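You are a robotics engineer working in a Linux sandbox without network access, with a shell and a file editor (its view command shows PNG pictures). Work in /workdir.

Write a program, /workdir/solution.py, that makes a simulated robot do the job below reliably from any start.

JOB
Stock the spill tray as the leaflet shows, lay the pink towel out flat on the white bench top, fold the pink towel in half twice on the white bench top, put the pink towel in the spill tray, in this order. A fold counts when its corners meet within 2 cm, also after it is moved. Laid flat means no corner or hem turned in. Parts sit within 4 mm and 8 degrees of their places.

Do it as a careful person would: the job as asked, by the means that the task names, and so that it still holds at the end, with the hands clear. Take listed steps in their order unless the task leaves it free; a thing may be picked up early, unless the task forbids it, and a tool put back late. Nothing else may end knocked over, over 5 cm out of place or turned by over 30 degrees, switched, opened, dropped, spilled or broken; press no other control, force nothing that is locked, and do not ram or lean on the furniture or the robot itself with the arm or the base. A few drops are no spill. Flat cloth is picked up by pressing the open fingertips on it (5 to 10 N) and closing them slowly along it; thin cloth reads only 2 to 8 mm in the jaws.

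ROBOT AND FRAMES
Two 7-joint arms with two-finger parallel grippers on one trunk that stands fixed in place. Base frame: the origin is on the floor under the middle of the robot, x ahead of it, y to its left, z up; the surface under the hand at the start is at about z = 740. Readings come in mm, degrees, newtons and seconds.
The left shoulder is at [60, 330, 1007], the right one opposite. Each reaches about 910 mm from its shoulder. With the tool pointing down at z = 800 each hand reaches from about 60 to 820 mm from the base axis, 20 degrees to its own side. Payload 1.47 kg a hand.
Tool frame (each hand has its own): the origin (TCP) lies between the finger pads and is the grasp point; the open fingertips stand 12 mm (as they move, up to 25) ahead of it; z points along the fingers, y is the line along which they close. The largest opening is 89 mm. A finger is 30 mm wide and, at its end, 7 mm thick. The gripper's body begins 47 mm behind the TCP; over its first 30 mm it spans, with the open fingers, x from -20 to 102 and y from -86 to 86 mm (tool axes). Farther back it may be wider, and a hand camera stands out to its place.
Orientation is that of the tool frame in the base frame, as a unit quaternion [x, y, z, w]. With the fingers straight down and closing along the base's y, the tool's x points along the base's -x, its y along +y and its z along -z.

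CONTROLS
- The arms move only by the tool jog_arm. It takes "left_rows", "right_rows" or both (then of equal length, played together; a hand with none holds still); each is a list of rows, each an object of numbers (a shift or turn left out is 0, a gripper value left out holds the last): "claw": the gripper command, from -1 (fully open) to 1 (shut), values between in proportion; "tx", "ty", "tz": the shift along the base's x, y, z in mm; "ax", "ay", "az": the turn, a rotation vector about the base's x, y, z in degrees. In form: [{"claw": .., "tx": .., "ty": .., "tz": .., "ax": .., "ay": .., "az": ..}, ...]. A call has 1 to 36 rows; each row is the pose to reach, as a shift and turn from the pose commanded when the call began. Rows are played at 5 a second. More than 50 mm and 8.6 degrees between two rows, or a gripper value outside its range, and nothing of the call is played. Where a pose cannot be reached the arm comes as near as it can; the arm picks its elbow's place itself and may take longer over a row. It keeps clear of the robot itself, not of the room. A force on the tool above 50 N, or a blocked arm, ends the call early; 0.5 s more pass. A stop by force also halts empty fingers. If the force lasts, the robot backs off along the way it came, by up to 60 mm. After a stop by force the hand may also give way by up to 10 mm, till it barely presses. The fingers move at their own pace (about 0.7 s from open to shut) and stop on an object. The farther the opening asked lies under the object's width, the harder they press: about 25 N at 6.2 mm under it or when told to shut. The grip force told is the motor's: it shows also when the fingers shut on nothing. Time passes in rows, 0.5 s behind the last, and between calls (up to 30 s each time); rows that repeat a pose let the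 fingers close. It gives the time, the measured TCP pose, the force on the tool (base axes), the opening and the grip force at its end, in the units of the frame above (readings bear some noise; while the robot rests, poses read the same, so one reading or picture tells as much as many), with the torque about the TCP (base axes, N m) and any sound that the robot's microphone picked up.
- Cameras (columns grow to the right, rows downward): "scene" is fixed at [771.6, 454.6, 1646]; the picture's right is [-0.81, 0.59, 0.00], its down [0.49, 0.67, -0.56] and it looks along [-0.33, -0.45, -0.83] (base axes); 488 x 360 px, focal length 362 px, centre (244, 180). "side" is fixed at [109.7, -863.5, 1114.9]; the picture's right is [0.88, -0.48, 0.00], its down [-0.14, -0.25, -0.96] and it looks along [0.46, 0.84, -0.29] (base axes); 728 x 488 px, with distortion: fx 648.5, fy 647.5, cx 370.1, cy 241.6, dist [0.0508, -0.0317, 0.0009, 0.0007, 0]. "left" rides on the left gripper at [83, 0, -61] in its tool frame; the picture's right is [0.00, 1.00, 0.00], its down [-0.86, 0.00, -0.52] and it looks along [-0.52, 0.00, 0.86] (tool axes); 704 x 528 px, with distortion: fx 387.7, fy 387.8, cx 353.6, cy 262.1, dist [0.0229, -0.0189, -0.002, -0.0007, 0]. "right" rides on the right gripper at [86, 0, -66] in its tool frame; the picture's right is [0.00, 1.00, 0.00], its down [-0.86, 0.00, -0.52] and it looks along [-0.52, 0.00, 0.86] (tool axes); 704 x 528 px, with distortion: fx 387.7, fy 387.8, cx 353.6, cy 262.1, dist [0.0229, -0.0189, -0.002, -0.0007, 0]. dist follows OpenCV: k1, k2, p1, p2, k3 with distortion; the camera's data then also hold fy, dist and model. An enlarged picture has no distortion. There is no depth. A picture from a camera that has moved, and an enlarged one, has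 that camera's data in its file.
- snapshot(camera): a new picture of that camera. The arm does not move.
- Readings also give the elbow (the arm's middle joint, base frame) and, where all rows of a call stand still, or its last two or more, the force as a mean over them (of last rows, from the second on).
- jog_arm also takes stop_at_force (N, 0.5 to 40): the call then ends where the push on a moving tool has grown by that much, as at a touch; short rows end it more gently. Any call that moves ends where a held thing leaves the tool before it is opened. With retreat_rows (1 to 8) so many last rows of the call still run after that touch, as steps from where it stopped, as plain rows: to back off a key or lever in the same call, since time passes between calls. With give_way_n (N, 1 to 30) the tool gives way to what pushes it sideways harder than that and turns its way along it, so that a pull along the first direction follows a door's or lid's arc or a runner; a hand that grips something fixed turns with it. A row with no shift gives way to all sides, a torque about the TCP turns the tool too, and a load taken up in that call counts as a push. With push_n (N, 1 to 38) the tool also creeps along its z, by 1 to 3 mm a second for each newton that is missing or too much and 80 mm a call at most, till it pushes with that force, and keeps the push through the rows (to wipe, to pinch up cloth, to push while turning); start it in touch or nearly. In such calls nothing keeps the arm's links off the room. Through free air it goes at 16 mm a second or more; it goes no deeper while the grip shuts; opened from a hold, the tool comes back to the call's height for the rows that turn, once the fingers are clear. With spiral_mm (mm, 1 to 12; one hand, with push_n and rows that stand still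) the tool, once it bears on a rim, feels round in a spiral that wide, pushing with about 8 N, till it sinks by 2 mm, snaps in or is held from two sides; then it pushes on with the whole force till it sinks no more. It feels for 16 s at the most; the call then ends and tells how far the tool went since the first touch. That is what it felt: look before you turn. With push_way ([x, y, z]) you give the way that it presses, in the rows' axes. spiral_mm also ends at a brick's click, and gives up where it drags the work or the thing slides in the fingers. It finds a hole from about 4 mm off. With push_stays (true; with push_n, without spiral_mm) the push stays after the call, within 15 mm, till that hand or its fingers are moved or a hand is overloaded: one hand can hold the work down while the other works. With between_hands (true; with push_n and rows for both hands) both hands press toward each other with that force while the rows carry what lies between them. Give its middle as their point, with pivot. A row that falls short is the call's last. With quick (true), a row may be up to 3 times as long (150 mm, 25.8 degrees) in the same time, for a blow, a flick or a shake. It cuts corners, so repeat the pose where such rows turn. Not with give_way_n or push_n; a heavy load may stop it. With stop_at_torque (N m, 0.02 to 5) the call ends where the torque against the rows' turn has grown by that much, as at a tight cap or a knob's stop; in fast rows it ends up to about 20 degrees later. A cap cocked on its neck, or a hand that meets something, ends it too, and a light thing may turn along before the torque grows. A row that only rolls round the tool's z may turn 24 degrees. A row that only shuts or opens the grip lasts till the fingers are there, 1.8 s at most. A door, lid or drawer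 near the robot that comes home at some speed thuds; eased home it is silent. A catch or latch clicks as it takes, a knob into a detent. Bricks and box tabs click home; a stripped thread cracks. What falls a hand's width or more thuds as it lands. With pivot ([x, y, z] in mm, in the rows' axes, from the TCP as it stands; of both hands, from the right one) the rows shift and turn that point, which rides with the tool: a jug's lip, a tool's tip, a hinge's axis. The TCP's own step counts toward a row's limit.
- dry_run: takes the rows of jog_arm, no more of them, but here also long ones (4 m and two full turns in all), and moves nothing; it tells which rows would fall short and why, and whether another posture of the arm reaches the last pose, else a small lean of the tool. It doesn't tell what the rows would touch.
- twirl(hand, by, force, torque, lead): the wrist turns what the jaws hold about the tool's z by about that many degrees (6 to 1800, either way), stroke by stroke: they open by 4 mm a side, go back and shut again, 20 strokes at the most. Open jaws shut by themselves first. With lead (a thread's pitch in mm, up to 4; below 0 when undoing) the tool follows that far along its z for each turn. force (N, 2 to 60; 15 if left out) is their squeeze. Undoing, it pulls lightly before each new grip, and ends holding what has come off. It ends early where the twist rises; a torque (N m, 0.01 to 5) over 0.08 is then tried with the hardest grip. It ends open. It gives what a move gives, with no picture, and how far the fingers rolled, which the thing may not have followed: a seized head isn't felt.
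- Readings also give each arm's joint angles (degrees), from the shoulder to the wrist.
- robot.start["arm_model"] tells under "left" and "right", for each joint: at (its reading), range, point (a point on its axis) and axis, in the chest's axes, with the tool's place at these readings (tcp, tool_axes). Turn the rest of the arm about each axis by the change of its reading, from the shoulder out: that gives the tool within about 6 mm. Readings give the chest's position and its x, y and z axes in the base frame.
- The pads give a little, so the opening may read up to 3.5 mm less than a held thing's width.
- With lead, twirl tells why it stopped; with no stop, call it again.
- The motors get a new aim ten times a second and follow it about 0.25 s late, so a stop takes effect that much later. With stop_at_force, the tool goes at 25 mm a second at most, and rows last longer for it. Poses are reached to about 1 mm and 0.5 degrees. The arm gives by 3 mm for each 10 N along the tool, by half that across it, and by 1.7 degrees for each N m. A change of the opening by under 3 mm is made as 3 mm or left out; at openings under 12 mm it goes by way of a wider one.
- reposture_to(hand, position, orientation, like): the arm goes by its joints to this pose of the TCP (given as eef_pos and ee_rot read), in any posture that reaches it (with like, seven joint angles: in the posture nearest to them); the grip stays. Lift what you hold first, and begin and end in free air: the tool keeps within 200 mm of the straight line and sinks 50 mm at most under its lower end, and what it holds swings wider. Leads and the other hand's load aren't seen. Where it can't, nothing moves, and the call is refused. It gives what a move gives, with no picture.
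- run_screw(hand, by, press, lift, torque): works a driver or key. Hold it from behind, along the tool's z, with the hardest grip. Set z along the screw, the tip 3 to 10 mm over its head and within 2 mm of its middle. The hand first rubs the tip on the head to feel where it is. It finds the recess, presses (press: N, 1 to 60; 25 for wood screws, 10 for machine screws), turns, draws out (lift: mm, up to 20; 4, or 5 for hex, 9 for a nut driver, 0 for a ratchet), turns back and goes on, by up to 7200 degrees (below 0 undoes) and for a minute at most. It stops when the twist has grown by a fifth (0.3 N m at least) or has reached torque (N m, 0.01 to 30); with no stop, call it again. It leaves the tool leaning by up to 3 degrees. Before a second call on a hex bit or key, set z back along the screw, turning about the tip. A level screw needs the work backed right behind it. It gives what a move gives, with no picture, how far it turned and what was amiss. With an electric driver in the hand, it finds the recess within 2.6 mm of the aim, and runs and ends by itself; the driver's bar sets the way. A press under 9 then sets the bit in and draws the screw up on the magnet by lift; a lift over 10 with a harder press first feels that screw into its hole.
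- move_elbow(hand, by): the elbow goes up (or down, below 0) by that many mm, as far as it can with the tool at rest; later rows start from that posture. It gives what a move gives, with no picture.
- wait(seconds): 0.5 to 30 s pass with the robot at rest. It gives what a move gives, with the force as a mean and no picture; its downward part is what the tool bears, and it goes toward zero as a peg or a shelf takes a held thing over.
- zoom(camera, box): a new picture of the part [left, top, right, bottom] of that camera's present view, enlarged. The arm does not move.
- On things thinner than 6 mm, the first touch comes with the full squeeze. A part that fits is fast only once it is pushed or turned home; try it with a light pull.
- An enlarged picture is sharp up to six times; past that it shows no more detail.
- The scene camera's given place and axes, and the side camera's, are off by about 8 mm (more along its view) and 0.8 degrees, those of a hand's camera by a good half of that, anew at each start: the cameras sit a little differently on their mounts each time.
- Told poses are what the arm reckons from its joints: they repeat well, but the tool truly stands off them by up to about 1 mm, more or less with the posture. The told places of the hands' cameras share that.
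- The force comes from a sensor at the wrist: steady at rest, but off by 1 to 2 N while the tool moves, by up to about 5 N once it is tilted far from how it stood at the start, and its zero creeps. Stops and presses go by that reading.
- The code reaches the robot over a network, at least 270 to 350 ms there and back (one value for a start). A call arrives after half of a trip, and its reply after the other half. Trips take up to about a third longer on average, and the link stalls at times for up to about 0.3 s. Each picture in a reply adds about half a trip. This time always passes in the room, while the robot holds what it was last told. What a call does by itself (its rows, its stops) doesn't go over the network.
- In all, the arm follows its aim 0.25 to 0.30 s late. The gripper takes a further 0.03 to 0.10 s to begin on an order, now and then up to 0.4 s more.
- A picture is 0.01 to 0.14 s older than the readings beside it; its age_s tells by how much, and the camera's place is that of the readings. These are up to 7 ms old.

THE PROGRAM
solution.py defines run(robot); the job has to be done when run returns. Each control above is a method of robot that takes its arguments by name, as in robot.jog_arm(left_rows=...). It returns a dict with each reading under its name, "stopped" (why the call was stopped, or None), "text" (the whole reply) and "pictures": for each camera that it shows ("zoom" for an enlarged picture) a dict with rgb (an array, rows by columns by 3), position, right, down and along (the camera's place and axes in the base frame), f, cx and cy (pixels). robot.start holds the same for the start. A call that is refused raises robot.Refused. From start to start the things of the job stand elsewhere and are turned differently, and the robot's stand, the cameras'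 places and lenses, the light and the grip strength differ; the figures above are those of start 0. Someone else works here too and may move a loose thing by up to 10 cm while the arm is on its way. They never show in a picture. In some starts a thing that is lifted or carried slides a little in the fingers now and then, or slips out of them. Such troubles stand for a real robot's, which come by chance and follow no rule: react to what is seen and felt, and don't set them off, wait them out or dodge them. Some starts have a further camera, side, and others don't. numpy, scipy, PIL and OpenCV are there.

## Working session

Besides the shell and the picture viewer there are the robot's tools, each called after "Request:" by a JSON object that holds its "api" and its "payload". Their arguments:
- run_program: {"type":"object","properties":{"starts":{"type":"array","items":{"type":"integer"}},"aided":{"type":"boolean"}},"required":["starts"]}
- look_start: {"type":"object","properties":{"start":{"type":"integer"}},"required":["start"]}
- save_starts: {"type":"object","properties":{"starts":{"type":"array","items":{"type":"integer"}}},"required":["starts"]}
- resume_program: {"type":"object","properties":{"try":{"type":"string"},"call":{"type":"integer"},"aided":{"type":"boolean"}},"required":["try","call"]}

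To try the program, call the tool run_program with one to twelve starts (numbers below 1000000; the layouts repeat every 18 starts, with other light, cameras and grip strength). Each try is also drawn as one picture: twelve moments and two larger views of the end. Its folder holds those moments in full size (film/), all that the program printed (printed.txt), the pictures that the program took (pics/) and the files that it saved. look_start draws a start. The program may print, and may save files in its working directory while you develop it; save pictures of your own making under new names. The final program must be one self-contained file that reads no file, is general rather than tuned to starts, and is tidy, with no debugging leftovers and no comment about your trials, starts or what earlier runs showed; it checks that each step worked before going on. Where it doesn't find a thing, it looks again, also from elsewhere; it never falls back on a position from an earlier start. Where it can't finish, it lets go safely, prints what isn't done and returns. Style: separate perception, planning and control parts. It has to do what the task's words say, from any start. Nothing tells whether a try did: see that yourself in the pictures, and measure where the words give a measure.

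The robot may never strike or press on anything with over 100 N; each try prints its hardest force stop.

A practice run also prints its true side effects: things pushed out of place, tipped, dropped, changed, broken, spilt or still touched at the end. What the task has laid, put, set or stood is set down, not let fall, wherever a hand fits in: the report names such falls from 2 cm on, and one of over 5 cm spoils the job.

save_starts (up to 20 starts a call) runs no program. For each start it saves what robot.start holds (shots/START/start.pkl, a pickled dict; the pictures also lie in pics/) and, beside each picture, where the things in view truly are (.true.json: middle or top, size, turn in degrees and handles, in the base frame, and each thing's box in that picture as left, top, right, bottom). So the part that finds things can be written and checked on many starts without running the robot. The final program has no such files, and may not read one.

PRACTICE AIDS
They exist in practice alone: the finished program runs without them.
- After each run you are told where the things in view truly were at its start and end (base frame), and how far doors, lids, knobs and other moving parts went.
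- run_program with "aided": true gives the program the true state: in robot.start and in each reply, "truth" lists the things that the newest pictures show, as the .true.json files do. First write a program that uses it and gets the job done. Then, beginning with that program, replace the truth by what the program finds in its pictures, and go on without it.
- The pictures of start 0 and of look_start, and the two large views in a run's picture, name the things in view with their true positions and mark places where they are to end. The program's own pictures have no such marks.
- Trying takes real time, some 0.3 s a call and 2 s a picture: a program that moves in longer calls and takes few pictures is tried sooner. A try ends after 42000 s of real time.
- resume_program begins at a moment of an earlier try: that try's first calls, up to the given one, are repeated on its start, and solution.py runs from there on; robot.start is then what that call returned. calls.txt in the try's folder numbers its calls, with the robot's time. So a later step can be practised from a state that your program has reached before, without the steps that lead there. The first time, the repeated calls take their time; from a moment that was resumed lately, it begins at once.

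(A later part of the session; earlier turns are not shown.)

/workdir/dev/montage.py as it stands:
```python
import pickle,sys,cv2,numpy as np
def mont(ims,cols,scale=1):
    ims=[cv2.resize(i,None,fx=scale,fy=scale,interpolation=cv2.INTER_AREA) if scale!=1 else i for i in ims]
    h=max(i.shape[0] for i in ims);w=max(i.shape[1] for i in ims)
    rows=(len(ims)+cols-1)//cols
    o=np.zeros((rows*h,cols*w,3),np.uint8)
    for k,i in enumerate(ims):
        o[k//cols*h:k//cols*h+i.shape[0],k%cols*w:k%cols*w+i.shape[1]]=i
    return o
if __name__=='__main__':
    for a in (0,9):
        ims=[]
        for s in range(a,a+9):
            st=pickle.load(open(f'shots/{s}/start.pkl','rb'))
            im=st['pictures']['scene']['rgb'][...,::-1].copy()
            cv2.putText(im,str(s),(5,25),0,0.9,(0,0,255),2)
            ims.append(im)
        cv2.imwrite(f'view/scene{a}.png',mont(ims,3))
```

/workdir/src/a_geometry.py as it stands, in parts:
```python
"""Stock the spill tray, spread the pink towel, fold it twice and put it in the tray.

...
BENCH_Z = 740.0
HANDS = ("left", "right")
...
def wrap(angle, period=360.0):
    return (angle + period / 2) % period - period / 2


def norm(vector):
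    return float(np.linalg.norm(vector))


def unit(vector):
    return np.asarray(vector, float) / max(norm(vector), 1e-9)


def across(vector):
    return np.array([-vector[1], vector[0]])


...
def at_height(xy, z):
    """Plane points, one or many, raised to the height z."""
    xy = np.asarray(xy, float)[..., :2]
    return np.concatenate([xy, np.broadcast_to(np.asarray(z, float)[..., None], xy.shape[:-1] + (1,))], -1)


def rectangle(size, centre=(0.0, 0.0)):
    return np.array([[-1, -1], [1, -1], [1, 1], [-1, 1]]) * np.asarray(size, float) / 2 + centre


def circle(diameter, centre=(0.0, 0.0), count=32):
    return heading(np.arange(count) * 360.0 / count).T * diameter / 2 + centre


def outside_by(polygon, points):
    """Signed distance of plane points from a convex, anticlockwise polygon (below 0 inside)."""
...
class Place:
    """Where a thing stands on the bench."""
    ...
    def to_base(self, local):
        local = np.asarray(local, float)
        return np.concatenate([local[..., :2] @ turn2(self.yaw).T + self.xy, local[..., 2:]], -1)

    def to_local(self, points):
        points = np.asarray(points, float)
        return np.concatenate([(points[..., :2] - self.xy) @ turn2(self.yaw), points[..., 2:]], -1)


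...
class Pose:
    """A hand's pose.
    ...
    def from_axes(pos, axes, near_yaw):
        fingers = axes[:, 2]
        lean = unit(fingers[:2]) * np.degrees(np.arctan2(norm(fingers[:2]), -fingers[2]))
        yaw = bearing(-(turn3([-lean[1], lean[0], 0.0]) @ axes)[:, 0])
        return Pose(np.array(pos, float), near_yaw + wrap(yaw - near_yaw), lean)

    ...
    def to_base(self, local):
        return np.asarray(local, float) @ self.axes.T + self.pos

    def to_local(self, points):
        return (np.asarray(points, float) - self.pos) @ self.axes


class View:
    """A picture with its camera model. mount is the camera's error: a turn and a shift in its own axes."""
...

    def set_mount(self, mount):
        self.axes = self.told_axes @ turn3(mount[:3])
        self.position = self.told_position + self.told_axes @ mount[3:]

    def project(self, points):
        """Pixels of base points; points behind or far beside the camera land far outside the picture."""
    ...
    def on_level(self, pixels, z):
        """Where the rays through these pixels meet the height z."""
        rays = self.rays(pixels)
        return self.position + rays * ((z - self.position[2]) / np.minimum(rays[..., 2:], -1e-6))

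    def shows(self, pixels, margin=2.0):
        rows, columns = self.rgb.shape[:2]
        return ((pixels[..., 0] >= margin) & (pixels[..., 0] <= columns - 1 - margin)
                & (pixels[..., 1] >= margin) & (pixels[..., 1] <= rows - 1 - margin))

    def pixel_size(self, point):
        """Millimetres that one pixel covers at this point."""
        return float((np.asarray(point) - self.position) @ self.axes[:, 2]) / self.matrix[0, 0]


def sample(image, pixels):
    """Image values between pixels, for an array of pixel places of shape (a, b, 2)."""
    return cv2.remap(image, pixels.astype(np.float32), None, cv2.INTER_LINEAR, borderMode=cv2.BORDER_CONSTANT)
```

View /workdir/view/a.png

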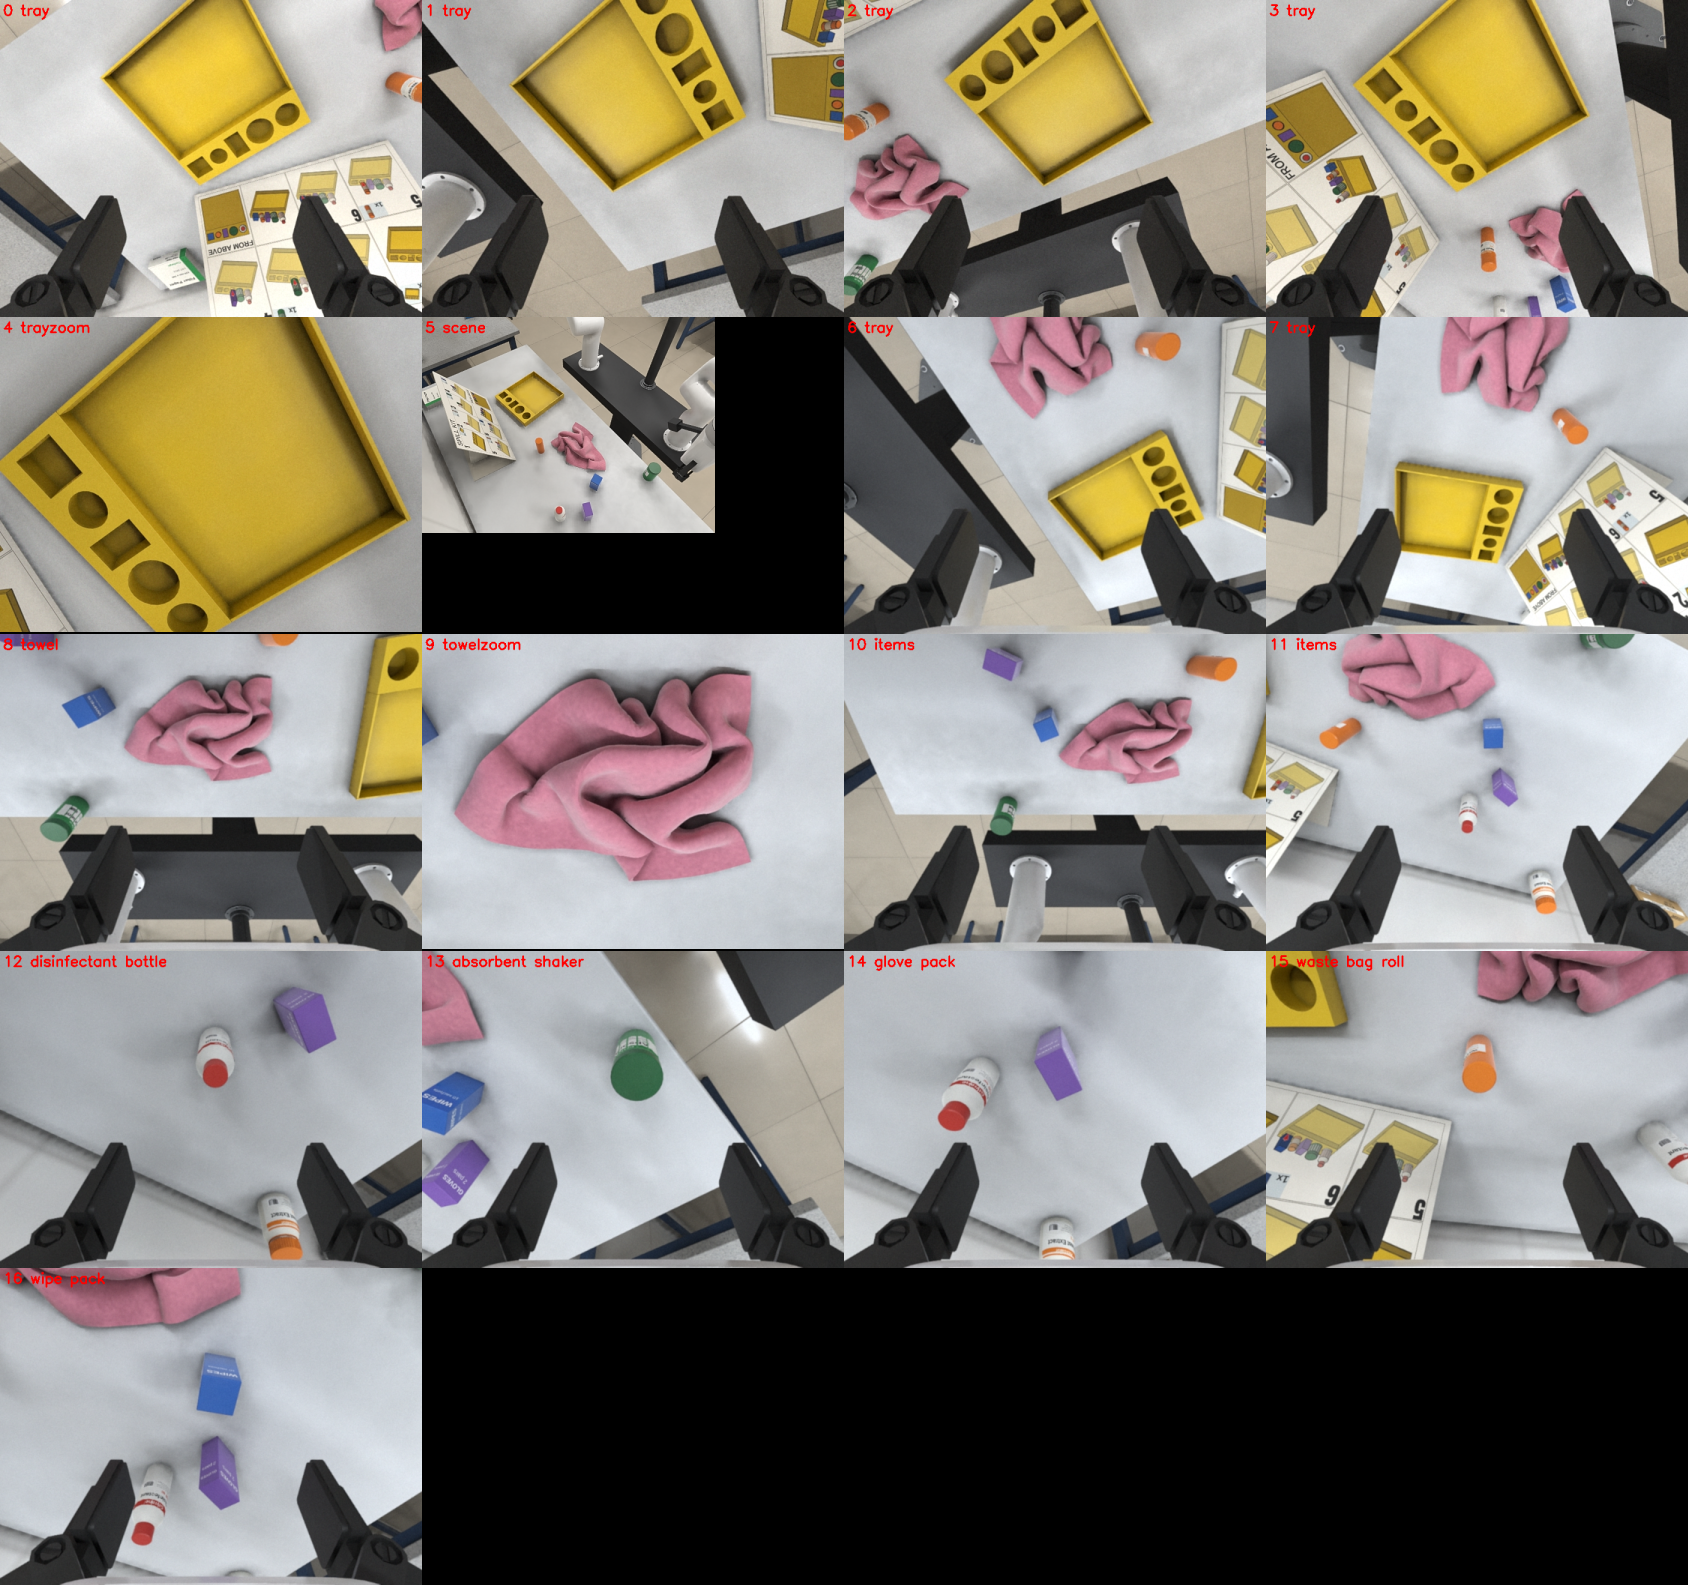

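```bash
cd /workdir; cat > dev/common.py <<'E'
import sys,glob,pickle,json
sys.path.insert(0,'/workdir/dev')
from montage import mont
for f in sorted(glob.glob('/workdir/src/*.py')): exec(compile(open(f).read(),f,'exec'))
def tdict(tr):
    return {t['name']+('T' if 'top' in t else ''):t for t in tr}
def start_truth(s):
    T={}
    for f in glob.glob(f'/workdir/shots/{s}/pics/*.true.json'): T.update(tdict(json.load(open(f))['things']))
    return T
def start(s): return pickle.load(open(f'/workdir/shots/{s}/start.pkl','rb'))
def save(im,name='a'): cv2.imwrite(f'/workdir/view/{name}.png',np.ascontiguousarray(im[...,::-1]) if im.ndim==3 else im)
def poly(im,px,col,closed=True,k=1):
    cv2.polylines(im,[np.round(((np.asarray(px)+.5)*k-.5)*16).astype(np.int32)],closed,col,1,cv2.LINE_AA,4)
def loadpic(path):
    p=json.load(open(path[:-4]+'.json')); p['rgb']=cv2.imread(path)[...,::-1].copy(); return p
E
cat > dev/t1.py <<'E'
exec(open('/workdir/dev/common.py').read())
d=pickle.load(open('runs/003_start0/data.pkl','rb'))
T=start_truth(0); t=T['spill tray']; pl=Place(np.array(t['centre'][:2]),t['yaw'])
ims=[]
for i in (1,2,3):
    v=View(d[i]['pic'])
    xs=np.arange(-140,140,.2); ys=np.arange(150,50,-.2)
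    g=np.stack(np.meshgrid(xs,ys),-1)
    im=sample(v.rgb,v.project(pl.to_base(at_height(g,772))))
    for x in range(-140,140,20): cv2.line(im,(int((x+140)*5),0),(int((x+140)*5),20),(255,0,0)); cv2.putText(im,str(x),(int((x+140)*5),35),0,.5,(255,0,0))
    for y in range(60,150,10): cv2.line(im,(0,(150-y)*5),(20,(150-y)*5),(255,0,0)); cv2.putText(im,str(y),(25,(150-y)*5),0,.5,(255,0,0))
    ims.append(im)
save(mont(ims,1))
E
python3 dev/t1.py
```

```text
(no output)
```

View /workdir/view/a.png

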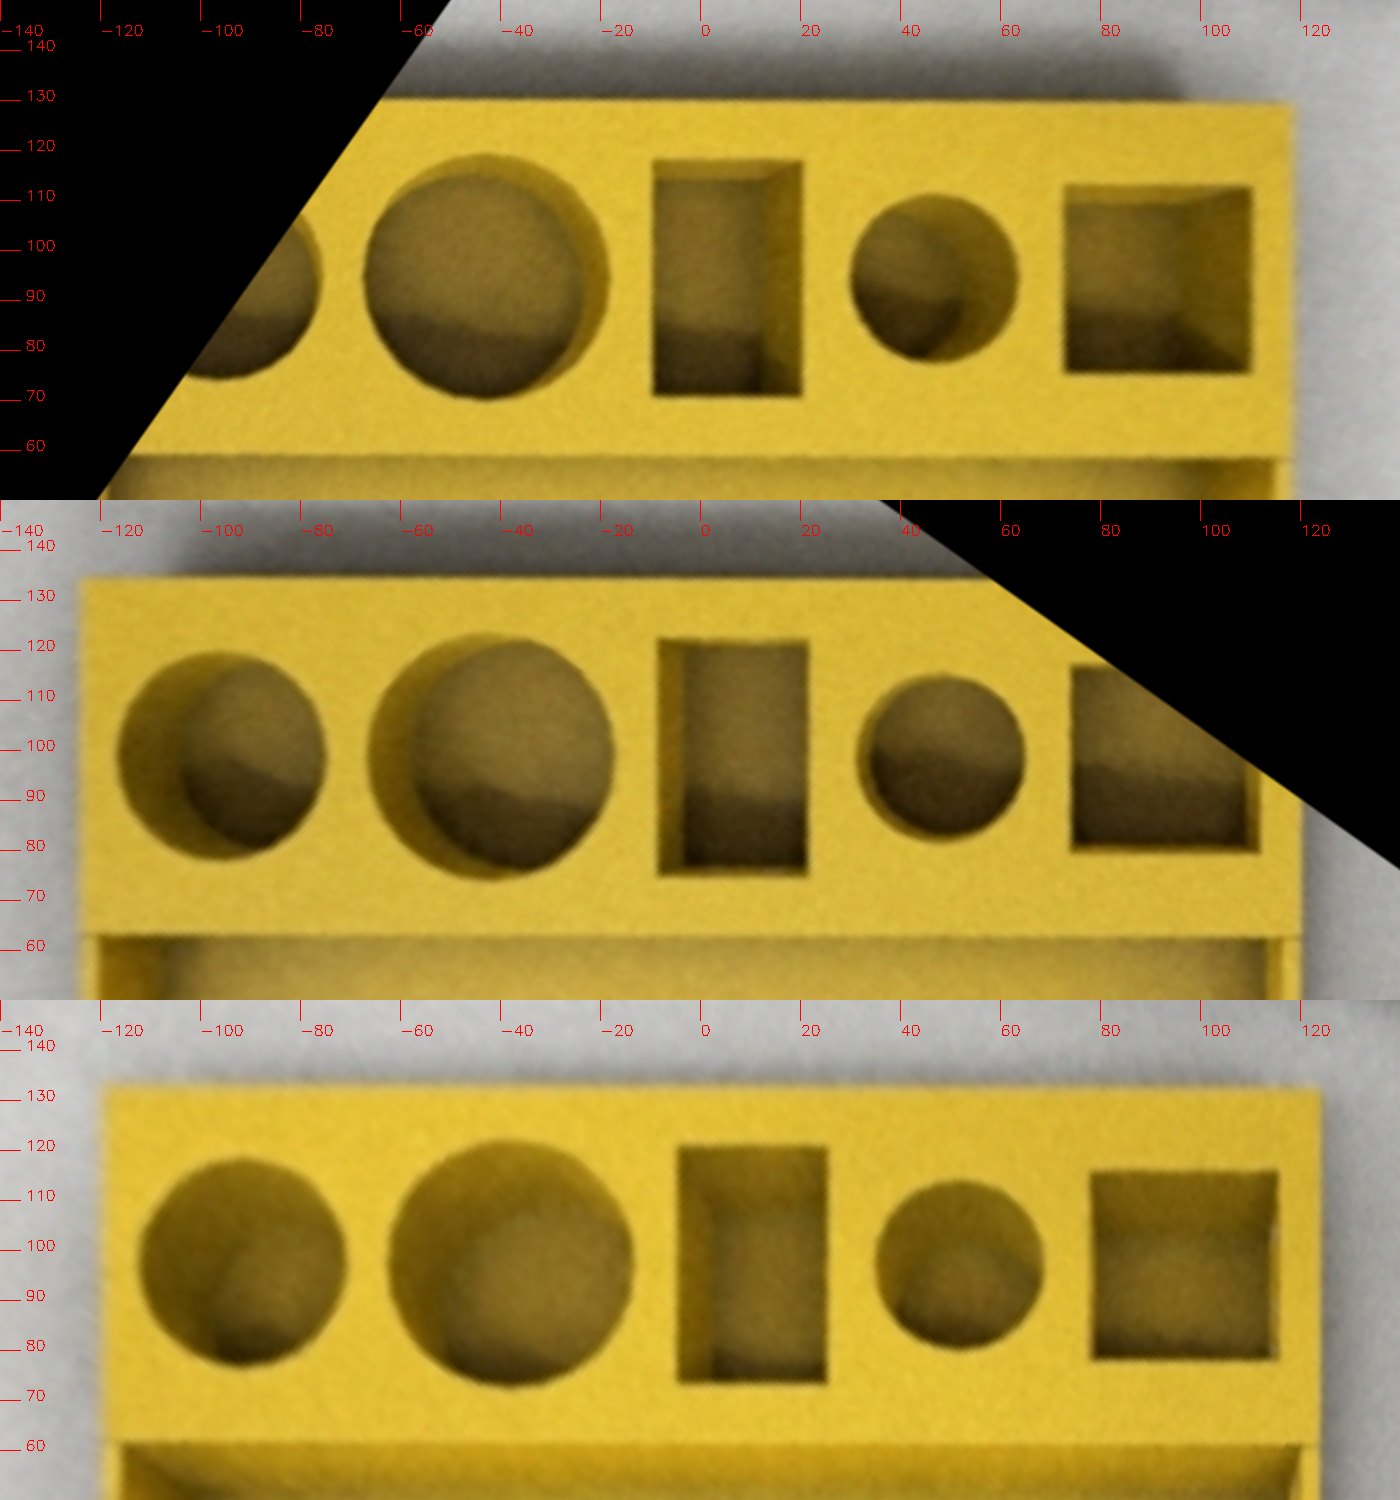

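```bash
cd /workdir; cat > dev/t2.py <<'E'
exec(open('/workdir/dev/common.py').read())
def balance(rgb):
    f=rgb.astype(np.float32); s=f[::4,::4].reshape(-1,3)
    top=s.max(1); sat=(top-s.min(1))/np.maximum(top,1)
    g=s[(sat<0.16)&(top>110)&(top<250)]
    w=np.median(g/g.mean(1,keepdims=True),0)
    return f/w,w,np.median(g)
R={}
for s in range(18):
    st=start(s)
    for c,p in st['pictures'].items():
        f,w,lv=balance(p['rgb'])
        if c in('scene','left') : print(s,c,w.round(3),lv,end=' | ' if c=='scene' else '\n')
        hsv=cv2.cvtColor(cv2.GaussianBlur(f,(0,0),.8)/255,cv2.COLOR_RGB2HSV)
        for t in json.load(open(f'shots/{s}/pics/000_{c}.true.json'))['things']:
            if 'box' not in t or t['name']=='leaflet': continue
            l,tp,r,b=t['box']; x=hsv[max(tp,0):b,max(l,0):r]
            nom={'spill tray':47,'disinfectant bottle':0,'absorbent shaker':135,'glove pack':270,'waste bag roll':24,'wipe pack':217,'pink towel':343}.get(t['name'])
            if nom is None or x.size==0: continue
            m=(np.abs(wrap(x[...,0]-nom))<25)&(x[...,1]>.25)
            m=cv2.erode(m.astype(np.uint8),np.ones((3,3)))>0
            if m.sum()<15: continue
            y=x[m]; R.setdefault(t['name'],[]).append(np.concatenate([np.percentile(wrap(y[:,0]-nom)+nom,[5,50,95]),np.percentile(y[:,1],[5,50,95]),np.percentile(y[:,2],[5,50,95])]))
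np.set_printoptions(suppress=True,linewidth=200,precision=2)
for n,v in R.items():
    v=np.array(v); print(n,len(v)); print('  min',np.percentile(v,3,0));print('  med',np.median(v,0));print('  max',np.percentile(v,97,0))
E
python3 dev/t2.py
```

```text
0 scene [1.016 1.004 0.98 ] 179.0 | 0 left [0.976 1.    1.025] 180.0
1 scene [1.034 1.004 0.962] 175.0 | 1 left [1.048 1.005 0.947] 185.0
2 scene [1.025 0.998 0.977] 182.0 | 2 left [1.034 1.002 0.965] 172.0
3 scene [1.007 1.002 0.992] 184.0 | 3 left [1.036 1.    0.965] 187.0
4 scene [1.048 1.003 0.949] 184.0 | 4 left [1.047 1.    0.953] 172.0
5 scene [1.048 1.009 0.942] 174.0 | 5 left [0.988 1.017 0.995] 208.0
6 scene [1.059 1.002 0.94 ] 180.0 | 6 left [1.056 1.    0.944] 179.0
7 scene [0.996 1.006 1.   ] 178.0 | 7 left [0.993 1.009 1.   ] 171.0
8 scene [0.998 1.    1.002] 167.0 | 8 left [1.016 0.993 0.991] 161.0
9 scene [1.024 1.002 0.975] 183.0 | 9 left [1.019 1.005 0.977] 205.0
10 scene [1.028 1.    0.973] 157.0 | 10 left [1.018 1.002 0.98 ] 154.0
11 scene [1.028 1.009 0.963] 161.0 | 11 left [1.054 0.99  0.956] 165.0
12 scene [1.05  1.007 0.942] 174.0 | 12 left [1.029 1.008 0.963] 162.0
13 scene [1.036 1.006 0.959] 176.0 | 13 left [0.979 0.998 1.024] 170.0
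14 scene [0.995 0.998 1.006] 161.0 | 14 left [0.958 1.002 1.042] 166.0
15 scene [1.025 0.994 0.981] 146.0 | 15 left [1.025 0.996 0.98 ] 189.0
16 scene [1.056 1.013 0.931] 182.0 | 16 left [1.041 1.005 0.955] 195.0
17 scene [1.051 1.021 0.928] 168.0 | 17 left [1.024 1.021 0.955] 168.0
spill tray 67
  min [41.47 45.05 46.86  0.51  0.64  0.79  0.27  0.53  0.68]
  med [43.6  46.63 47.57  0.62  0.76  0.92  0.35  0.71  0.83]
  max [44.63 47.18 48.28  0.72  0.78  0.96  0.46  0.83  0.94]
disinfectant bottle 50
  min [-7.3   1.98  3.21  0.31  0.51  0.59  0.35  0.47  0.53]
  med [2.4  3.17 4.07 0.5  0.66 0.7  0.48 0.6  0.68]
  max [4.01 4.47 7.94 0.58 0.69 0.73 0.68 0.77 0.8 ]
absorbent shaker 56
  min [127.38 132.69 134.84   0.26   0.29   0.39   0.22   0.27   0.29]
  med [133.5  135.72 137.36   0.36   0.42   0.47   0.29   0.36   0.41]
  max [136.12 138.32 140.69   0.41   0.5    0.55   0.42   0.48   0.51]
glove pack 52
  min [259.91 262.3  263.88   0.27   0.36   0.43   0.33   0.42   0.49]
  med [263.44 265.04 266.29   0.32   0.43   0.46   0.44   0.55   0.61]
  max [265.8  268.56 279.9    0.39   0.45   0.49   0.62   0.67   0.7 ]
waste bag roll 63
  min [15.62 18.45 21.9   0.33  0.57  0.67  0.35  0.51  0.61]
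  med [19.93 23.22 25.28  0.45  0.7   0.78  0.5   0.64  0.8 ]
  max [22.37 25.25 34.36  0.57  0.76  0.81  0.67  0.83  0.93]
wipe pack 59
  min [218.04 219.62 220.87   0.32   0.49   0.62   0.3    0.43   0.52]
  med [218.97 220.22 222.52   0.37   0.59   0.66   0.43   0.55   0.63]
  max [219.77 221.3  225.48   0.47   0.63   0.68   0.59   0.69   0.74]
pink towel 67
  min [342.89 344.37 347.54   0.28   0.36   0.39   0.29   0.53   0.6 ]
  med [345.01 346.66 349.95   0.31   0.37   0.42   0.39   0.66   0.76]
  max [347.1  348.16 353.     0.34   0.39   0.47   0.6    0.82   0.9 ]
```

```bash
cd /workdir; cat > src/b_things.py <<'E'

# ======================================================================================
# The things of the job
# ======================================================================================

@dataclass(frozen=True)
class Tint:
    hue: float
    spread: float
    least_saturation: float


YELLOW = Tint(46, 9, 0.42)
PINK = Tint(345, 13, 0.19)


@dataclass(frozen=True)
class Item:
    """A part of the kit: a cylinder (one size) or a box (two), and its pocket along the tray's rack."""
    name: str
    tint: Tint
    size: tuple
    height: float
    pocket_x: float
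    grip_height: float
    tinted_size: tuple
    tinted_from: float = 0.0

    @property
    def is_round(self):
        return len(self.size) == 1

    @property
    def radius(self):
        return self.size[0] / 2 if self.is_round else norm(self.size) / 2


def cross_section(size, centre=(0.0, 0.0)):
    return circle(size[0], centre) if len(size) == 1 else rectangle(size, centre)


# In the order of the leaflet's steps.
KIT = (
    Item("disinfectant bottle", Tint(3, 8, 0.45), (40,), 112, -96.0, 72, (24,), 96),
    Item("absorbent shaker", Tint(136, 18, 0.22), (48,), 90, -41.0, 68, (48.6,)),
    Item("glove pack", Tint(265, 18, 0.22), (28, 46), 85, 8.5, 66, (28, 46)),
    Item("waste bag roll", Tint(23, 9, 0.42), (32,), 95, 51.0, 70, (32,)),
    Item("wipe pack", Tint(220, 14, 0.33), (36, 36), 75, 97.0, 58, (36, 36)),
)

TRAY_SIZE = (250.0, 270.0)
TRAY_TOP = BENCH_Z + 32.0
TRAY_FLOOR = BENCH_Z + 4.0
POCKET_Y = 98.0
POCKET_PLAY = 3.0
WELL_CENTRE = (0.0, -34.5)
WELL_SIZE = (240.0, 191.0)


def pocket_outline(item):
    return cross_section([side + POCKET_PLAY for side in item.size], (item.pocket_x, POCKET_Y))

E
cat > src/c_percept.py <<'E'

# ======================================================================================
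# Perception: colours and edges
# ======================================================================================

def colours(view):
    """The picture without its colour cast, as smoothed RGB and HSV arrays."""
    if not hasattr(view, "balanced"):
        rgb = view.rgb.astype(np.float32)
        some = rgb[::4, ::4].reshape(-1, 3)
        top = some.max(1)
        greys = some[(top - some.min(1) < 0.16 * top) & (top > 110) & (top < 250)]
        if len(greys) > 200:
            rgb /= np.median(greys / greys.mean(1, keepdims=True), 0)
        view.balanced = cv2.GaussianBlur(rgb, (0, 0), 0.8)
        view.hsv = cv2.cvtColor(view.balanced / 255, cv2.COLOR_RGB2HSV)
    return view.balanced, view.hsv


def tint_mask(view, tint):
    hue, saturation, value = cv2.split(colours(view)[1])
    return (np.abs(wrap(hue - tint.hue)) < tint.spread) & (saturation > tint.least_saturation) & (value > 0.14)


def tint_strength(view, tint):
    """How much of this hue each pixel holds; 0 for all greys."""
    weights = np.cos(np.radians(tint.hue - np.array([0.0, 120.0, 240.0]))) * 2 / 3
    return colours(view)[0] @ weights.astype(np.float32)


def brightness(view):
    return colours(view)[0] @ np.array([0.45, 0.45, 0.1], np.float32)


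def finger_mask(view):
    """The pixels that a hand's own black fingers may cover."""
    mask = np.zeros(view.rgb.shape[:2], bool)
    if view.hand_pose is not None:
        _, saturation, value = cv2.split(colours(view)[1])
        dark = ((value < 0.36) & (saturation * value < 0.06)).astype(np.uint8)
        tip_row = view.project(view.hand_pose.to_base([22.0, 0.0, 30.0]))[1]
        dark[:max(int(tip_row), 0)] = 0
        mask = cv2.dilate(cv2.morphologyEx(dark, cv2.MORPH_OPEN, np.ones((5, 5))), np.ones((9, 9))) > 0
    return mask


def along_outline(outline, spacing):
    """Evenly spaced points on a closed outline, with the way that it runs at each."""
    points, ways = [], []
    for first, second in zip(outline, np.roll(outline, -1, 0)):
        count = max(int(norm(second - first) / spacing), 1)
        points.append(first + np.outer((np.arange(count) + 0.5) / count, second - first))
        ways.append(np.tile(unit(second - first), (count, 1)))
    return np.concatenate(points), np.concatenate(ways)


def falling_edges(image, pixels, normals, reach, least_step):
    """Along each normal, how far off the image falls most steeply, and whether there is such an edge."""
    steps = np.arange(-reach - 1.0, reach + 1.01, 0.5)
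    profile = sample(image, pixels[:, None] + steps[None, :, None] * normals[:, None])
    fall = profile[:, :-4] - profile[:, 4:]
    best = np.argmax(fall * (1 - 0.3 * (steps[2:-2] / reach) ** 2), 1)
    inner = np.clip(best, 1, fall.shape[1] - 2)
    before, peak, after = (fall[np.arange(len(fall)), inner + k] for k in (-1, 0, 1))
    fine = np.clip((before - after) / np.minimum(2 * (before - 2 * peak + after), -1e-6), -1, 1)
    return steps[2:-2][inner] + 0.5 * fine, (best == inner) & (peak > least_step)


def clear_pixels(view, pixels, margin):
    rows, columns = view.rgb.shape[:2]
    at = np.clip(np.round(pixels).astype(int), 0, [columns - 1, rows - 1])
    return view.shows(pixels, margin) & ~finger_mask(view)[at[:, 1], at[:, 0]]


class LevelMap:
    """A grid of square cells on a level plane, for seeing pictures from straight above."""

    def __init__(self, low, high, cell):
        self.low, self.cell = np.array(low, float), cell
        xs, ys = (np.arange(low[k], high[k], cell) for k in (0, 1))
        self.points = np.stack(np.meshgrid(xs, ys), -1)

    def to_xy(self, cells):
        return self.low + np.asarray(cells, float) * self.cell

    def to_cells(self, xy):
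        return (np.asarray(xy, float)[..., :2] - self.low) / self.cell

    def resample(self, view, image, z):
        return sample(image.astype(np.float32), view.project(at_height(self.points, z)))

    def visible(self, view, z):
        return self.resample(view, ~finger_mask(view), z) > 0.99

    def fill(self, outline):
        mask = np.zeros(self.points.shape[:2], np.uint8)
        cv2.fillPoly(mask, [np.round(self.to_cells(outline) * 16).astype(np.int32)], 1, shift=4)
        return mask > 0


# ======================================================================================
# Perception: the tray, and the cameras' mounts
# ======================================================================================

def tray_templates(yaw, cell):
    """What the tray looks like from above: where it is yellow, and where its rack is light or dark."""
    grid = LevelMap((-208, -208), (208 + cell, 208 + cell), cell)
    place = Place(np.zeros(2), yaw)
    body = grid.fill(place.to_base(rectangle(TRAY_SIZE)))
    around = grid.fill(place.to_base(rectangle(np.add(TRAY_SIZE, 60)))) & ~body
    rack = grid.fill(place.to_base(rectangle((TRAY_SIZE[0], 70), (0, POCKET_Y))))
    pockets = np.any([grid.fill(place.to_base(pocket_outline(item))) for item in KIT], 0)
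    yellow = body / body.sum() - 0.7 * around / around.sum()
    shade = (rack & ~pockets) / (rack & ~pockets).sum() - pockets / pockets.sum()
    return yellow.astype(np.float32), shade.astype(np.float32)


def spot_tray(view, near=None):
    """The tray's rough place in one picture, or None."""
    cell = 4.0
    grid = (LevelMap((0, -950), (1150, 600), cell) if near is None
            else LevelMap(near.xy - 350, near.xy + 350, cell))
    mask = tint_mask(view, YELLOW)
    if mask.sum() < 500:
        return None
    light = np.clip(brightness(view) / np.percentile(brightness(view)[mask], 75), 0, 1) * mask
    seen = grid.visible(view, TRAY_TOP)
    yellow = np.where(seen, grid.resample(view, mask, TRAY_TOP), 0.4).astype(np.float32)
    shade = np.where(seen, grid.resample(view, light, TRAY_TOP), 0.6).astype(np.float32)
    best = (-np.inf, None)
    for yaw in np.arange(0, 360, 4.0) if near is None else near.yaw + np.arange(-48, 49, 3.0):
        scores = sum(cv2.matchTemplate(image, template, cv2.TM_CCORR)
                     for image, template in zip((yellow, shade), tray_templates(yaw, cell)))
        _, score, _, at = cv2.minMaxLoc(scores)
        if score > best[0]:
            best = (score, Place(grid.to_xy(at) + 208, wrap(yaw)))
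    return best[1] if best[0] > 0.6 else None


def tray_edges(view, tray, reach, filled=()):
    """The tray's edges near their expected places: points of its model, their pixels and their normals."""
    eye = tray.to_local(view.position)
    rim, rim_ways = along_outline(rectangle(TRAY_SIZE), 6.0)
    outward = -across(rim_ways.T).T
    facing = ((eye[:2] - rim) * outward).sum(1) > 0
    groups = [(at_height(rim, np.where(facing, BENCH_Z, TRAY_TOP)), rim_ways, outward,
               tint_strength(view, YELLOW), 12.0)]
    for item in KIT:
        if item not in filled:
            points, ways = along_outline(pocket_outline(item), 4.0)
            groups.append((at_height(points, TRAY_TOP), ways, across(ways.T).T, brightness(view), 10.0))
    found = []
    for points, ways, sides, image, least_step in groups:
        pixels, ahead, aside = (view.project(tray.to_base(points + at_height(shift, 0.0)))
                                for shift in (0 * ways, ways, sides))
        normals = across((ahead - pixels).T).T
        normals *= (np.sign(((aside - pixels) * normals).sum(1)) / np.linalg.norm(normals, axis=1))[:, None]
        offsets, good = falling_edges(image, pixels, normals, reach, least_step)
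        good &= clear_pixels(view, pixels, reach + 2)
        found.append(np.hstack([points, pixels + offsets[:, None] * normals, normals])[good])
    found = np.concatenate(found)
    return found[:, :3], found[:, 3:5], found[:, 5:]


def fit_tray(views, tray, free_place=True, free_mount=False, filled=()):
    """Fit the tray's place, the camera's mount, or both, to the edges in one camera's pictures.

    Returns the place, the mount and how many edge points agree with them in the poorest picture.
    """
    mount = views[0].mount
    free = np.array([free_place] * 3 + [free_mount] * 6)
    values = np.concatenate([tray.xy, [tray.yaw], mount])
    doubt = np.array([np.inf] * 3 + [0.6] * 3 + [5.0] * 3)

    def misses(chosen, edges):
        values[free] = chosen
        result = []
        for view, (points, pixels, normals) in zip(views, edges):
            view.set_mount(values[3:])
            result.append(((view.project(Place(values[:2], values[2]).to_base(points)) - pixels) * normals).sum(1))
        return result

    for reach_mm in (14.0, 9.0, 5.0, 2.5, 2.0):
        place = Place(values[:2].copy(), values[2])
        edges = [tray_edges(view, place, max(reach_mm / view.pixel_size(at_height(place.xy, TRAY_TOP)), 2.0), filled)
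                 for view in views]
        if sum(len(points) for points, _, _ in edges) < 30:
            return tray, mount, 0
        fit = least_squares(lambda chosen: np.concatenate(misses(chosen, edges) + [chosen / doubt[free]]),
                            values[free], loss="cauchy", f_scale=reach_mm / 4)
        left_over = misses(fit.x, edges)
    return Place(values[:2].copy(), values[2]), values[3:].copy(), min((np.abs(m) < 1.2).sum() for m in left_over)

E
python3 - <<'E'
s=open('/workdir/src/a_geometry.py').read()
s=s.replace("""    def set_mount(self, mount):
""","""    def set_mount(self, mount):
        self.mount = np.array(mount, float)
""")
open('/workdir/src/a_geometry.py','w').write(s)
E
cat > dev/t3.py <<'E'
exec(open('/workdir/dev/common.py').read())
import time
np.set_printoptions(suppress=True,linewidth=200,precision=2)
def dview(e,mount=None):
    h=e['cam']; r=e['reading']
    hp=Pose.from_axes(r[h+'_eef_pos'],Rotation.from_quat(r[h+'_ee_rot']).as_matrix(),0) if h in HANDS else None
    return View(e['pic'],mount,hp)
if __name__=='__main__':
  for s in range(18):
    T=start_truth(s); t=T['spill tray']; t0=time.process_time()
    p=spot_tray(View(start(s)['pictures']['scene']))
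    print(s,p and (p.xy-t['centre'][:2],wrap(p.yaw-t['yaw'])),round(time.process_time()-t0,2))
  for s in (0,4,8):
    d=pickle.load(open(f'runs/003_start{s}/data.pkl','rb'))
    T=start_truth(s); t=T['spill tray']
    vs=[dview(d[i]) for i in range(4)]
    p0=spot_tray(View(start(s)['pictures']['scene']))
    ps=[spot_tray(v,p0) for v in vs]
    print([(p.xy-t['centre'][:2],wrap(p.yaw-t['yaw'])) for p in ps])
    p=Place(np.mean([p.xy for p in ps],0),np.mean([p.yaw for p in ps])); t0=time.process_time()
    p,m,n=fit_tray(vs,p,True,True)
    print(s,p.xy-t['centre'][:2],wrap(p.yaw-t['yaw']),m,n,time.process_time()-t0)
    E=[]
    for v in vs:
        q,_,n=fit_tray([v],p); print('   single',q.xy-p.xy,q.yaw-p.yaw,n)
        pts,px,nr=tray_edges(v,q,2.5)
        E.append((pts,np.array([q.to_local(v.on_level(a,b[2])) for a,b in zip(px,pts)])))
    pts=np.concatenate([e[0] for e in E]); ms=np.concatenate([e[1] for e in E])
    for it in KIT:
        k=(np.abs(outside_by(pocket_outline(it),pts))<.3)&(pts[:,2]>760); m=ms[k,:2]
        f=least_squares(lambda x:(np.linalg.norm(m-x[:2],axis=1)-x[2]/2) if it.is_round else outside_by(rectangle(x[2:],x[:2]),m),[it.pocket_x,POCKET_Y]+[a+3 for a in it.size],loss='cauchy',f_scale=.5)
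        print('   ',it.name,f.x)
    for z in (740,772):
      k=(np.abs(outside_by(rectangle(TRAY_SIZE),pts))<.3)&(np.abs(pts[:,2]-z)<1); m=ms[k,:2]
      f=least_squares(lambda x:outside_by(rectangle(x[2:],x[:2]),m),[0,0,250,270],loss='cauchy',f_scale=.5); print('    outer',z,f.x,k.sum())
    vl=[dview(d[i]) for i in (6,7)]
    _,m,n=fit_tray(vl,p,False,True); print('  left',m,n)
E
python3 dev/t3.py
```

```text
0 (array([-6.,  1.]), np.float64(1.0)) 0.24
1 (array([8., 1.]), np.float64(0.0)) 0.24
2 (array([  7., -20.]), np.float64(-2.0)) 0.24
3 (array([19., -1.]), np.float64(-1.0)) 0.25
4 (array([0., 5.]), np.float64(-1.0)) 0.24
5 (array([ 8., 29.]), np.float64(2.0)) 0.24
6 (array([ 21., -21.]), np.float64(-1.0)) 0.24
7 (array([-7., 17.]), np.float64(3.0)) 0.24
8 (array([-10.,  -5.]), np.float64(-1.0)) 0.24
9 (array([ 6., -8.]), np.float64(-1.0)) 0.23
10 (array([-4., -4.]), np.float64(-2.0)) 0.25
11 (array([ 20., -11.]), np.float64(1.0)) 0.24
12 (array([ 3., -9.]), np.float64(0.0)) 0.23
13 (array([6., 1.]), np.float64(-2.0)) 0.24
14 (array([-13.,   0.]), np.float64(1.0)) 0.24
15 (array([  2., -12.]), np.float64(-2.0)) 0.24
16 (array([-12.,  -1.]), np.float64(1.0)) 0.23
17 (array([14.,  9.]), np.float64(1.0)) 0.23
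[(array([-4., -5.]), np.float64(1.0)), (array([-4.,  7.]), np.float64(-2.0)), (array([ 0., -1.]), np.float64(1.0)), (array([-4.,  3.]), np.float64(-2.0))]
0 [-0.05  0.58] 0.4490494065938435 [-0.02  0.51 -0.43 -0.    3.29 -8.81] 295 0.9451772380000003
   single [-0.06 -0.02] -0.05091576226443806 321
   single [0.1  0.06] -0.027948018172310185 295
   single [-0.08 -0.06] 0.03474787806881352 309
   single [ 0.04 -0.02] 0.04168920835380163 315
    disinfectant bottle [-96.1   98.31  42.55]
    absorbent shaker [-41.05  98.27  50.55]
    glove pack [ 8.49 98.22 30.93 48.64]
    waste bag roll [51.04 98.24 34.58]
    wipe pack [97.08 98.29 38.76 38.74]
    outer 740 [  0.   0. 250. 270.] 0
    outer 772 [ -0.01  -0.22 249.72 269.87] 594
  left [ -0.84   0.13  -0.04  -6.11   0.67 -17.37] 314
[(array([-2.,  3.]), np.float64(-1.0)), (array([2., 3.]), np.float64(-1.0)), (array([2., 3.]), np.float64(-1.0)), (array([-6., -1.]), np.float64(2.0))]
4 [-1.04 -0.42] 1.2420149620878362 [-0.21  0.25 -1.12 -0.36  1.61 -6.02] 291 0.5355936939999992
   single [-0.02 -0.09] 0.027846110038581173 332
   single [0.03 0.21] -0.006573935577506518 309
   single [-0.02 -0.05] -0.03081487836354313 338
   single [-0.01  0.03] 0.007369364913870413 291
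    disinfectant bottle [-96.07  98.17  42.69]
    absorbent shaker [-41.05  98.23  50.7 ]
    glove pack [ 8.47 98.21 30.98 49.04]
    waste bag roll [51.07 98.24 34.75]
    wipe pack [97.12 98.24 39.21 39.09]
    outer 740 [  0.   0. 250. 270.] 0
    outer 772 [  0.05  -0.29 249.81 269.81] 603
  left [-0.35  0.86 -1.06 -9.72 -4.47  8.55] 246
[(array([-4.,  1.]), np.float64(-1.0)), (array([4., 5.]), np.float64(-1.0)), (array([ 4., -3.]), np.float64(-1.0)), (array([-4., -7.]), np.float64(-1.0))]
8 [ 0.84 -0.2 ] -0.051713674889469985 [-0.04  0.39 -0.31 -0.8   5.48  0.74] 274 0.5383345620000011
   single [ 0.13 -0.27] -0.044248397422514074 309
   single [0.08 0.29] 0.04196577801596746 274
   single [ 0.11 -0.07] 0.07091230734372189 320
   single [-0.26 -0.03] -0.02830069326086715 310
    disinfectant bottle [-96.12  98.34  42.2 ]
    absorbent shaker [-41.07  98.35  50.25]
    glove pack [ 8.48 98.32 30.59 48.56]
    waste bag roll [51.08 98.4  34.15]
    wipe pack [97.07 98.39 38.43 38.71]
    outer 740 [  0.   0. 250. 270.] 0
    outer 772 [  0.01  -0.28 249.8  269.82] 581
  left [ 0.02  0.5  -0.18 -5.25  3.37 -6.34] 282
```

```bash
cd /workdir; sed -i 's/POCKET_Y = 98.0/POCKET_Y = 98.5/' src/b_things.py; cat > dev/t4.py <<'E'
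exec(open('/workdir/dev/t3.py').read().split("if __name__")[0])
d=pickle.load(open('runs/003_start0/data.pkl','rb'))
T=start_truth(0); t=T['leaflet']; pl=Place(np.array(t['centre'][:2]),t['yaw'])
vs=[dview(d[0],np.array([-0.02,0.51,-0.43,0,3.29,-8.81])),dview(d[7],np.array([-0.84,0.13,-0.04,-6.11,0.67,-17.37]))]
ims=[]
def rect(v,pl,th):
    us=np.arange(-230,230,.6); ws=np.arange(320,-20,-.6)
    g=np.stack(np.meshgrid(us,ws),-1)
    P=np.stack([g[...,0],-96.5+g[...,1]*np.cos(np.radians(th)),740+g[...,1]*np.sin(np.radians(th))],-1)
    im=sample(v.rgb,v.project(pl.to_base(P)))
    for x in range(-220,230,20): cv2.line(im,(int((x+230)/.6),0),(int((x+230)/.6),10),(255,0,0)); cv2.putText(im,str(x),(int((x+230)/.6),22),0,.35,(255,0,0))
    for y in range(0,320,20): cv2.line(im,(0,int((320-y)/.6)),(10,int((320-y)/.6)),(255,0,0)); cv2.putText(im,str(y),(12,int((320-y)/.6)),0,.35,(255,0,0))
    return im
ims=[rect(v,pl,62) for v in vs]
for s,c in((17,'scene'),(0,'side')):
    t=start_truth(s)['leaflet']; ims.append(rect(View(start(s)['pictures'][c]),Place(np.array(t['centre'][:2]),t['yaw']),62))
save(mont(ims,2))
E
python3 dev/t4.py
```

```text
(no output)
```

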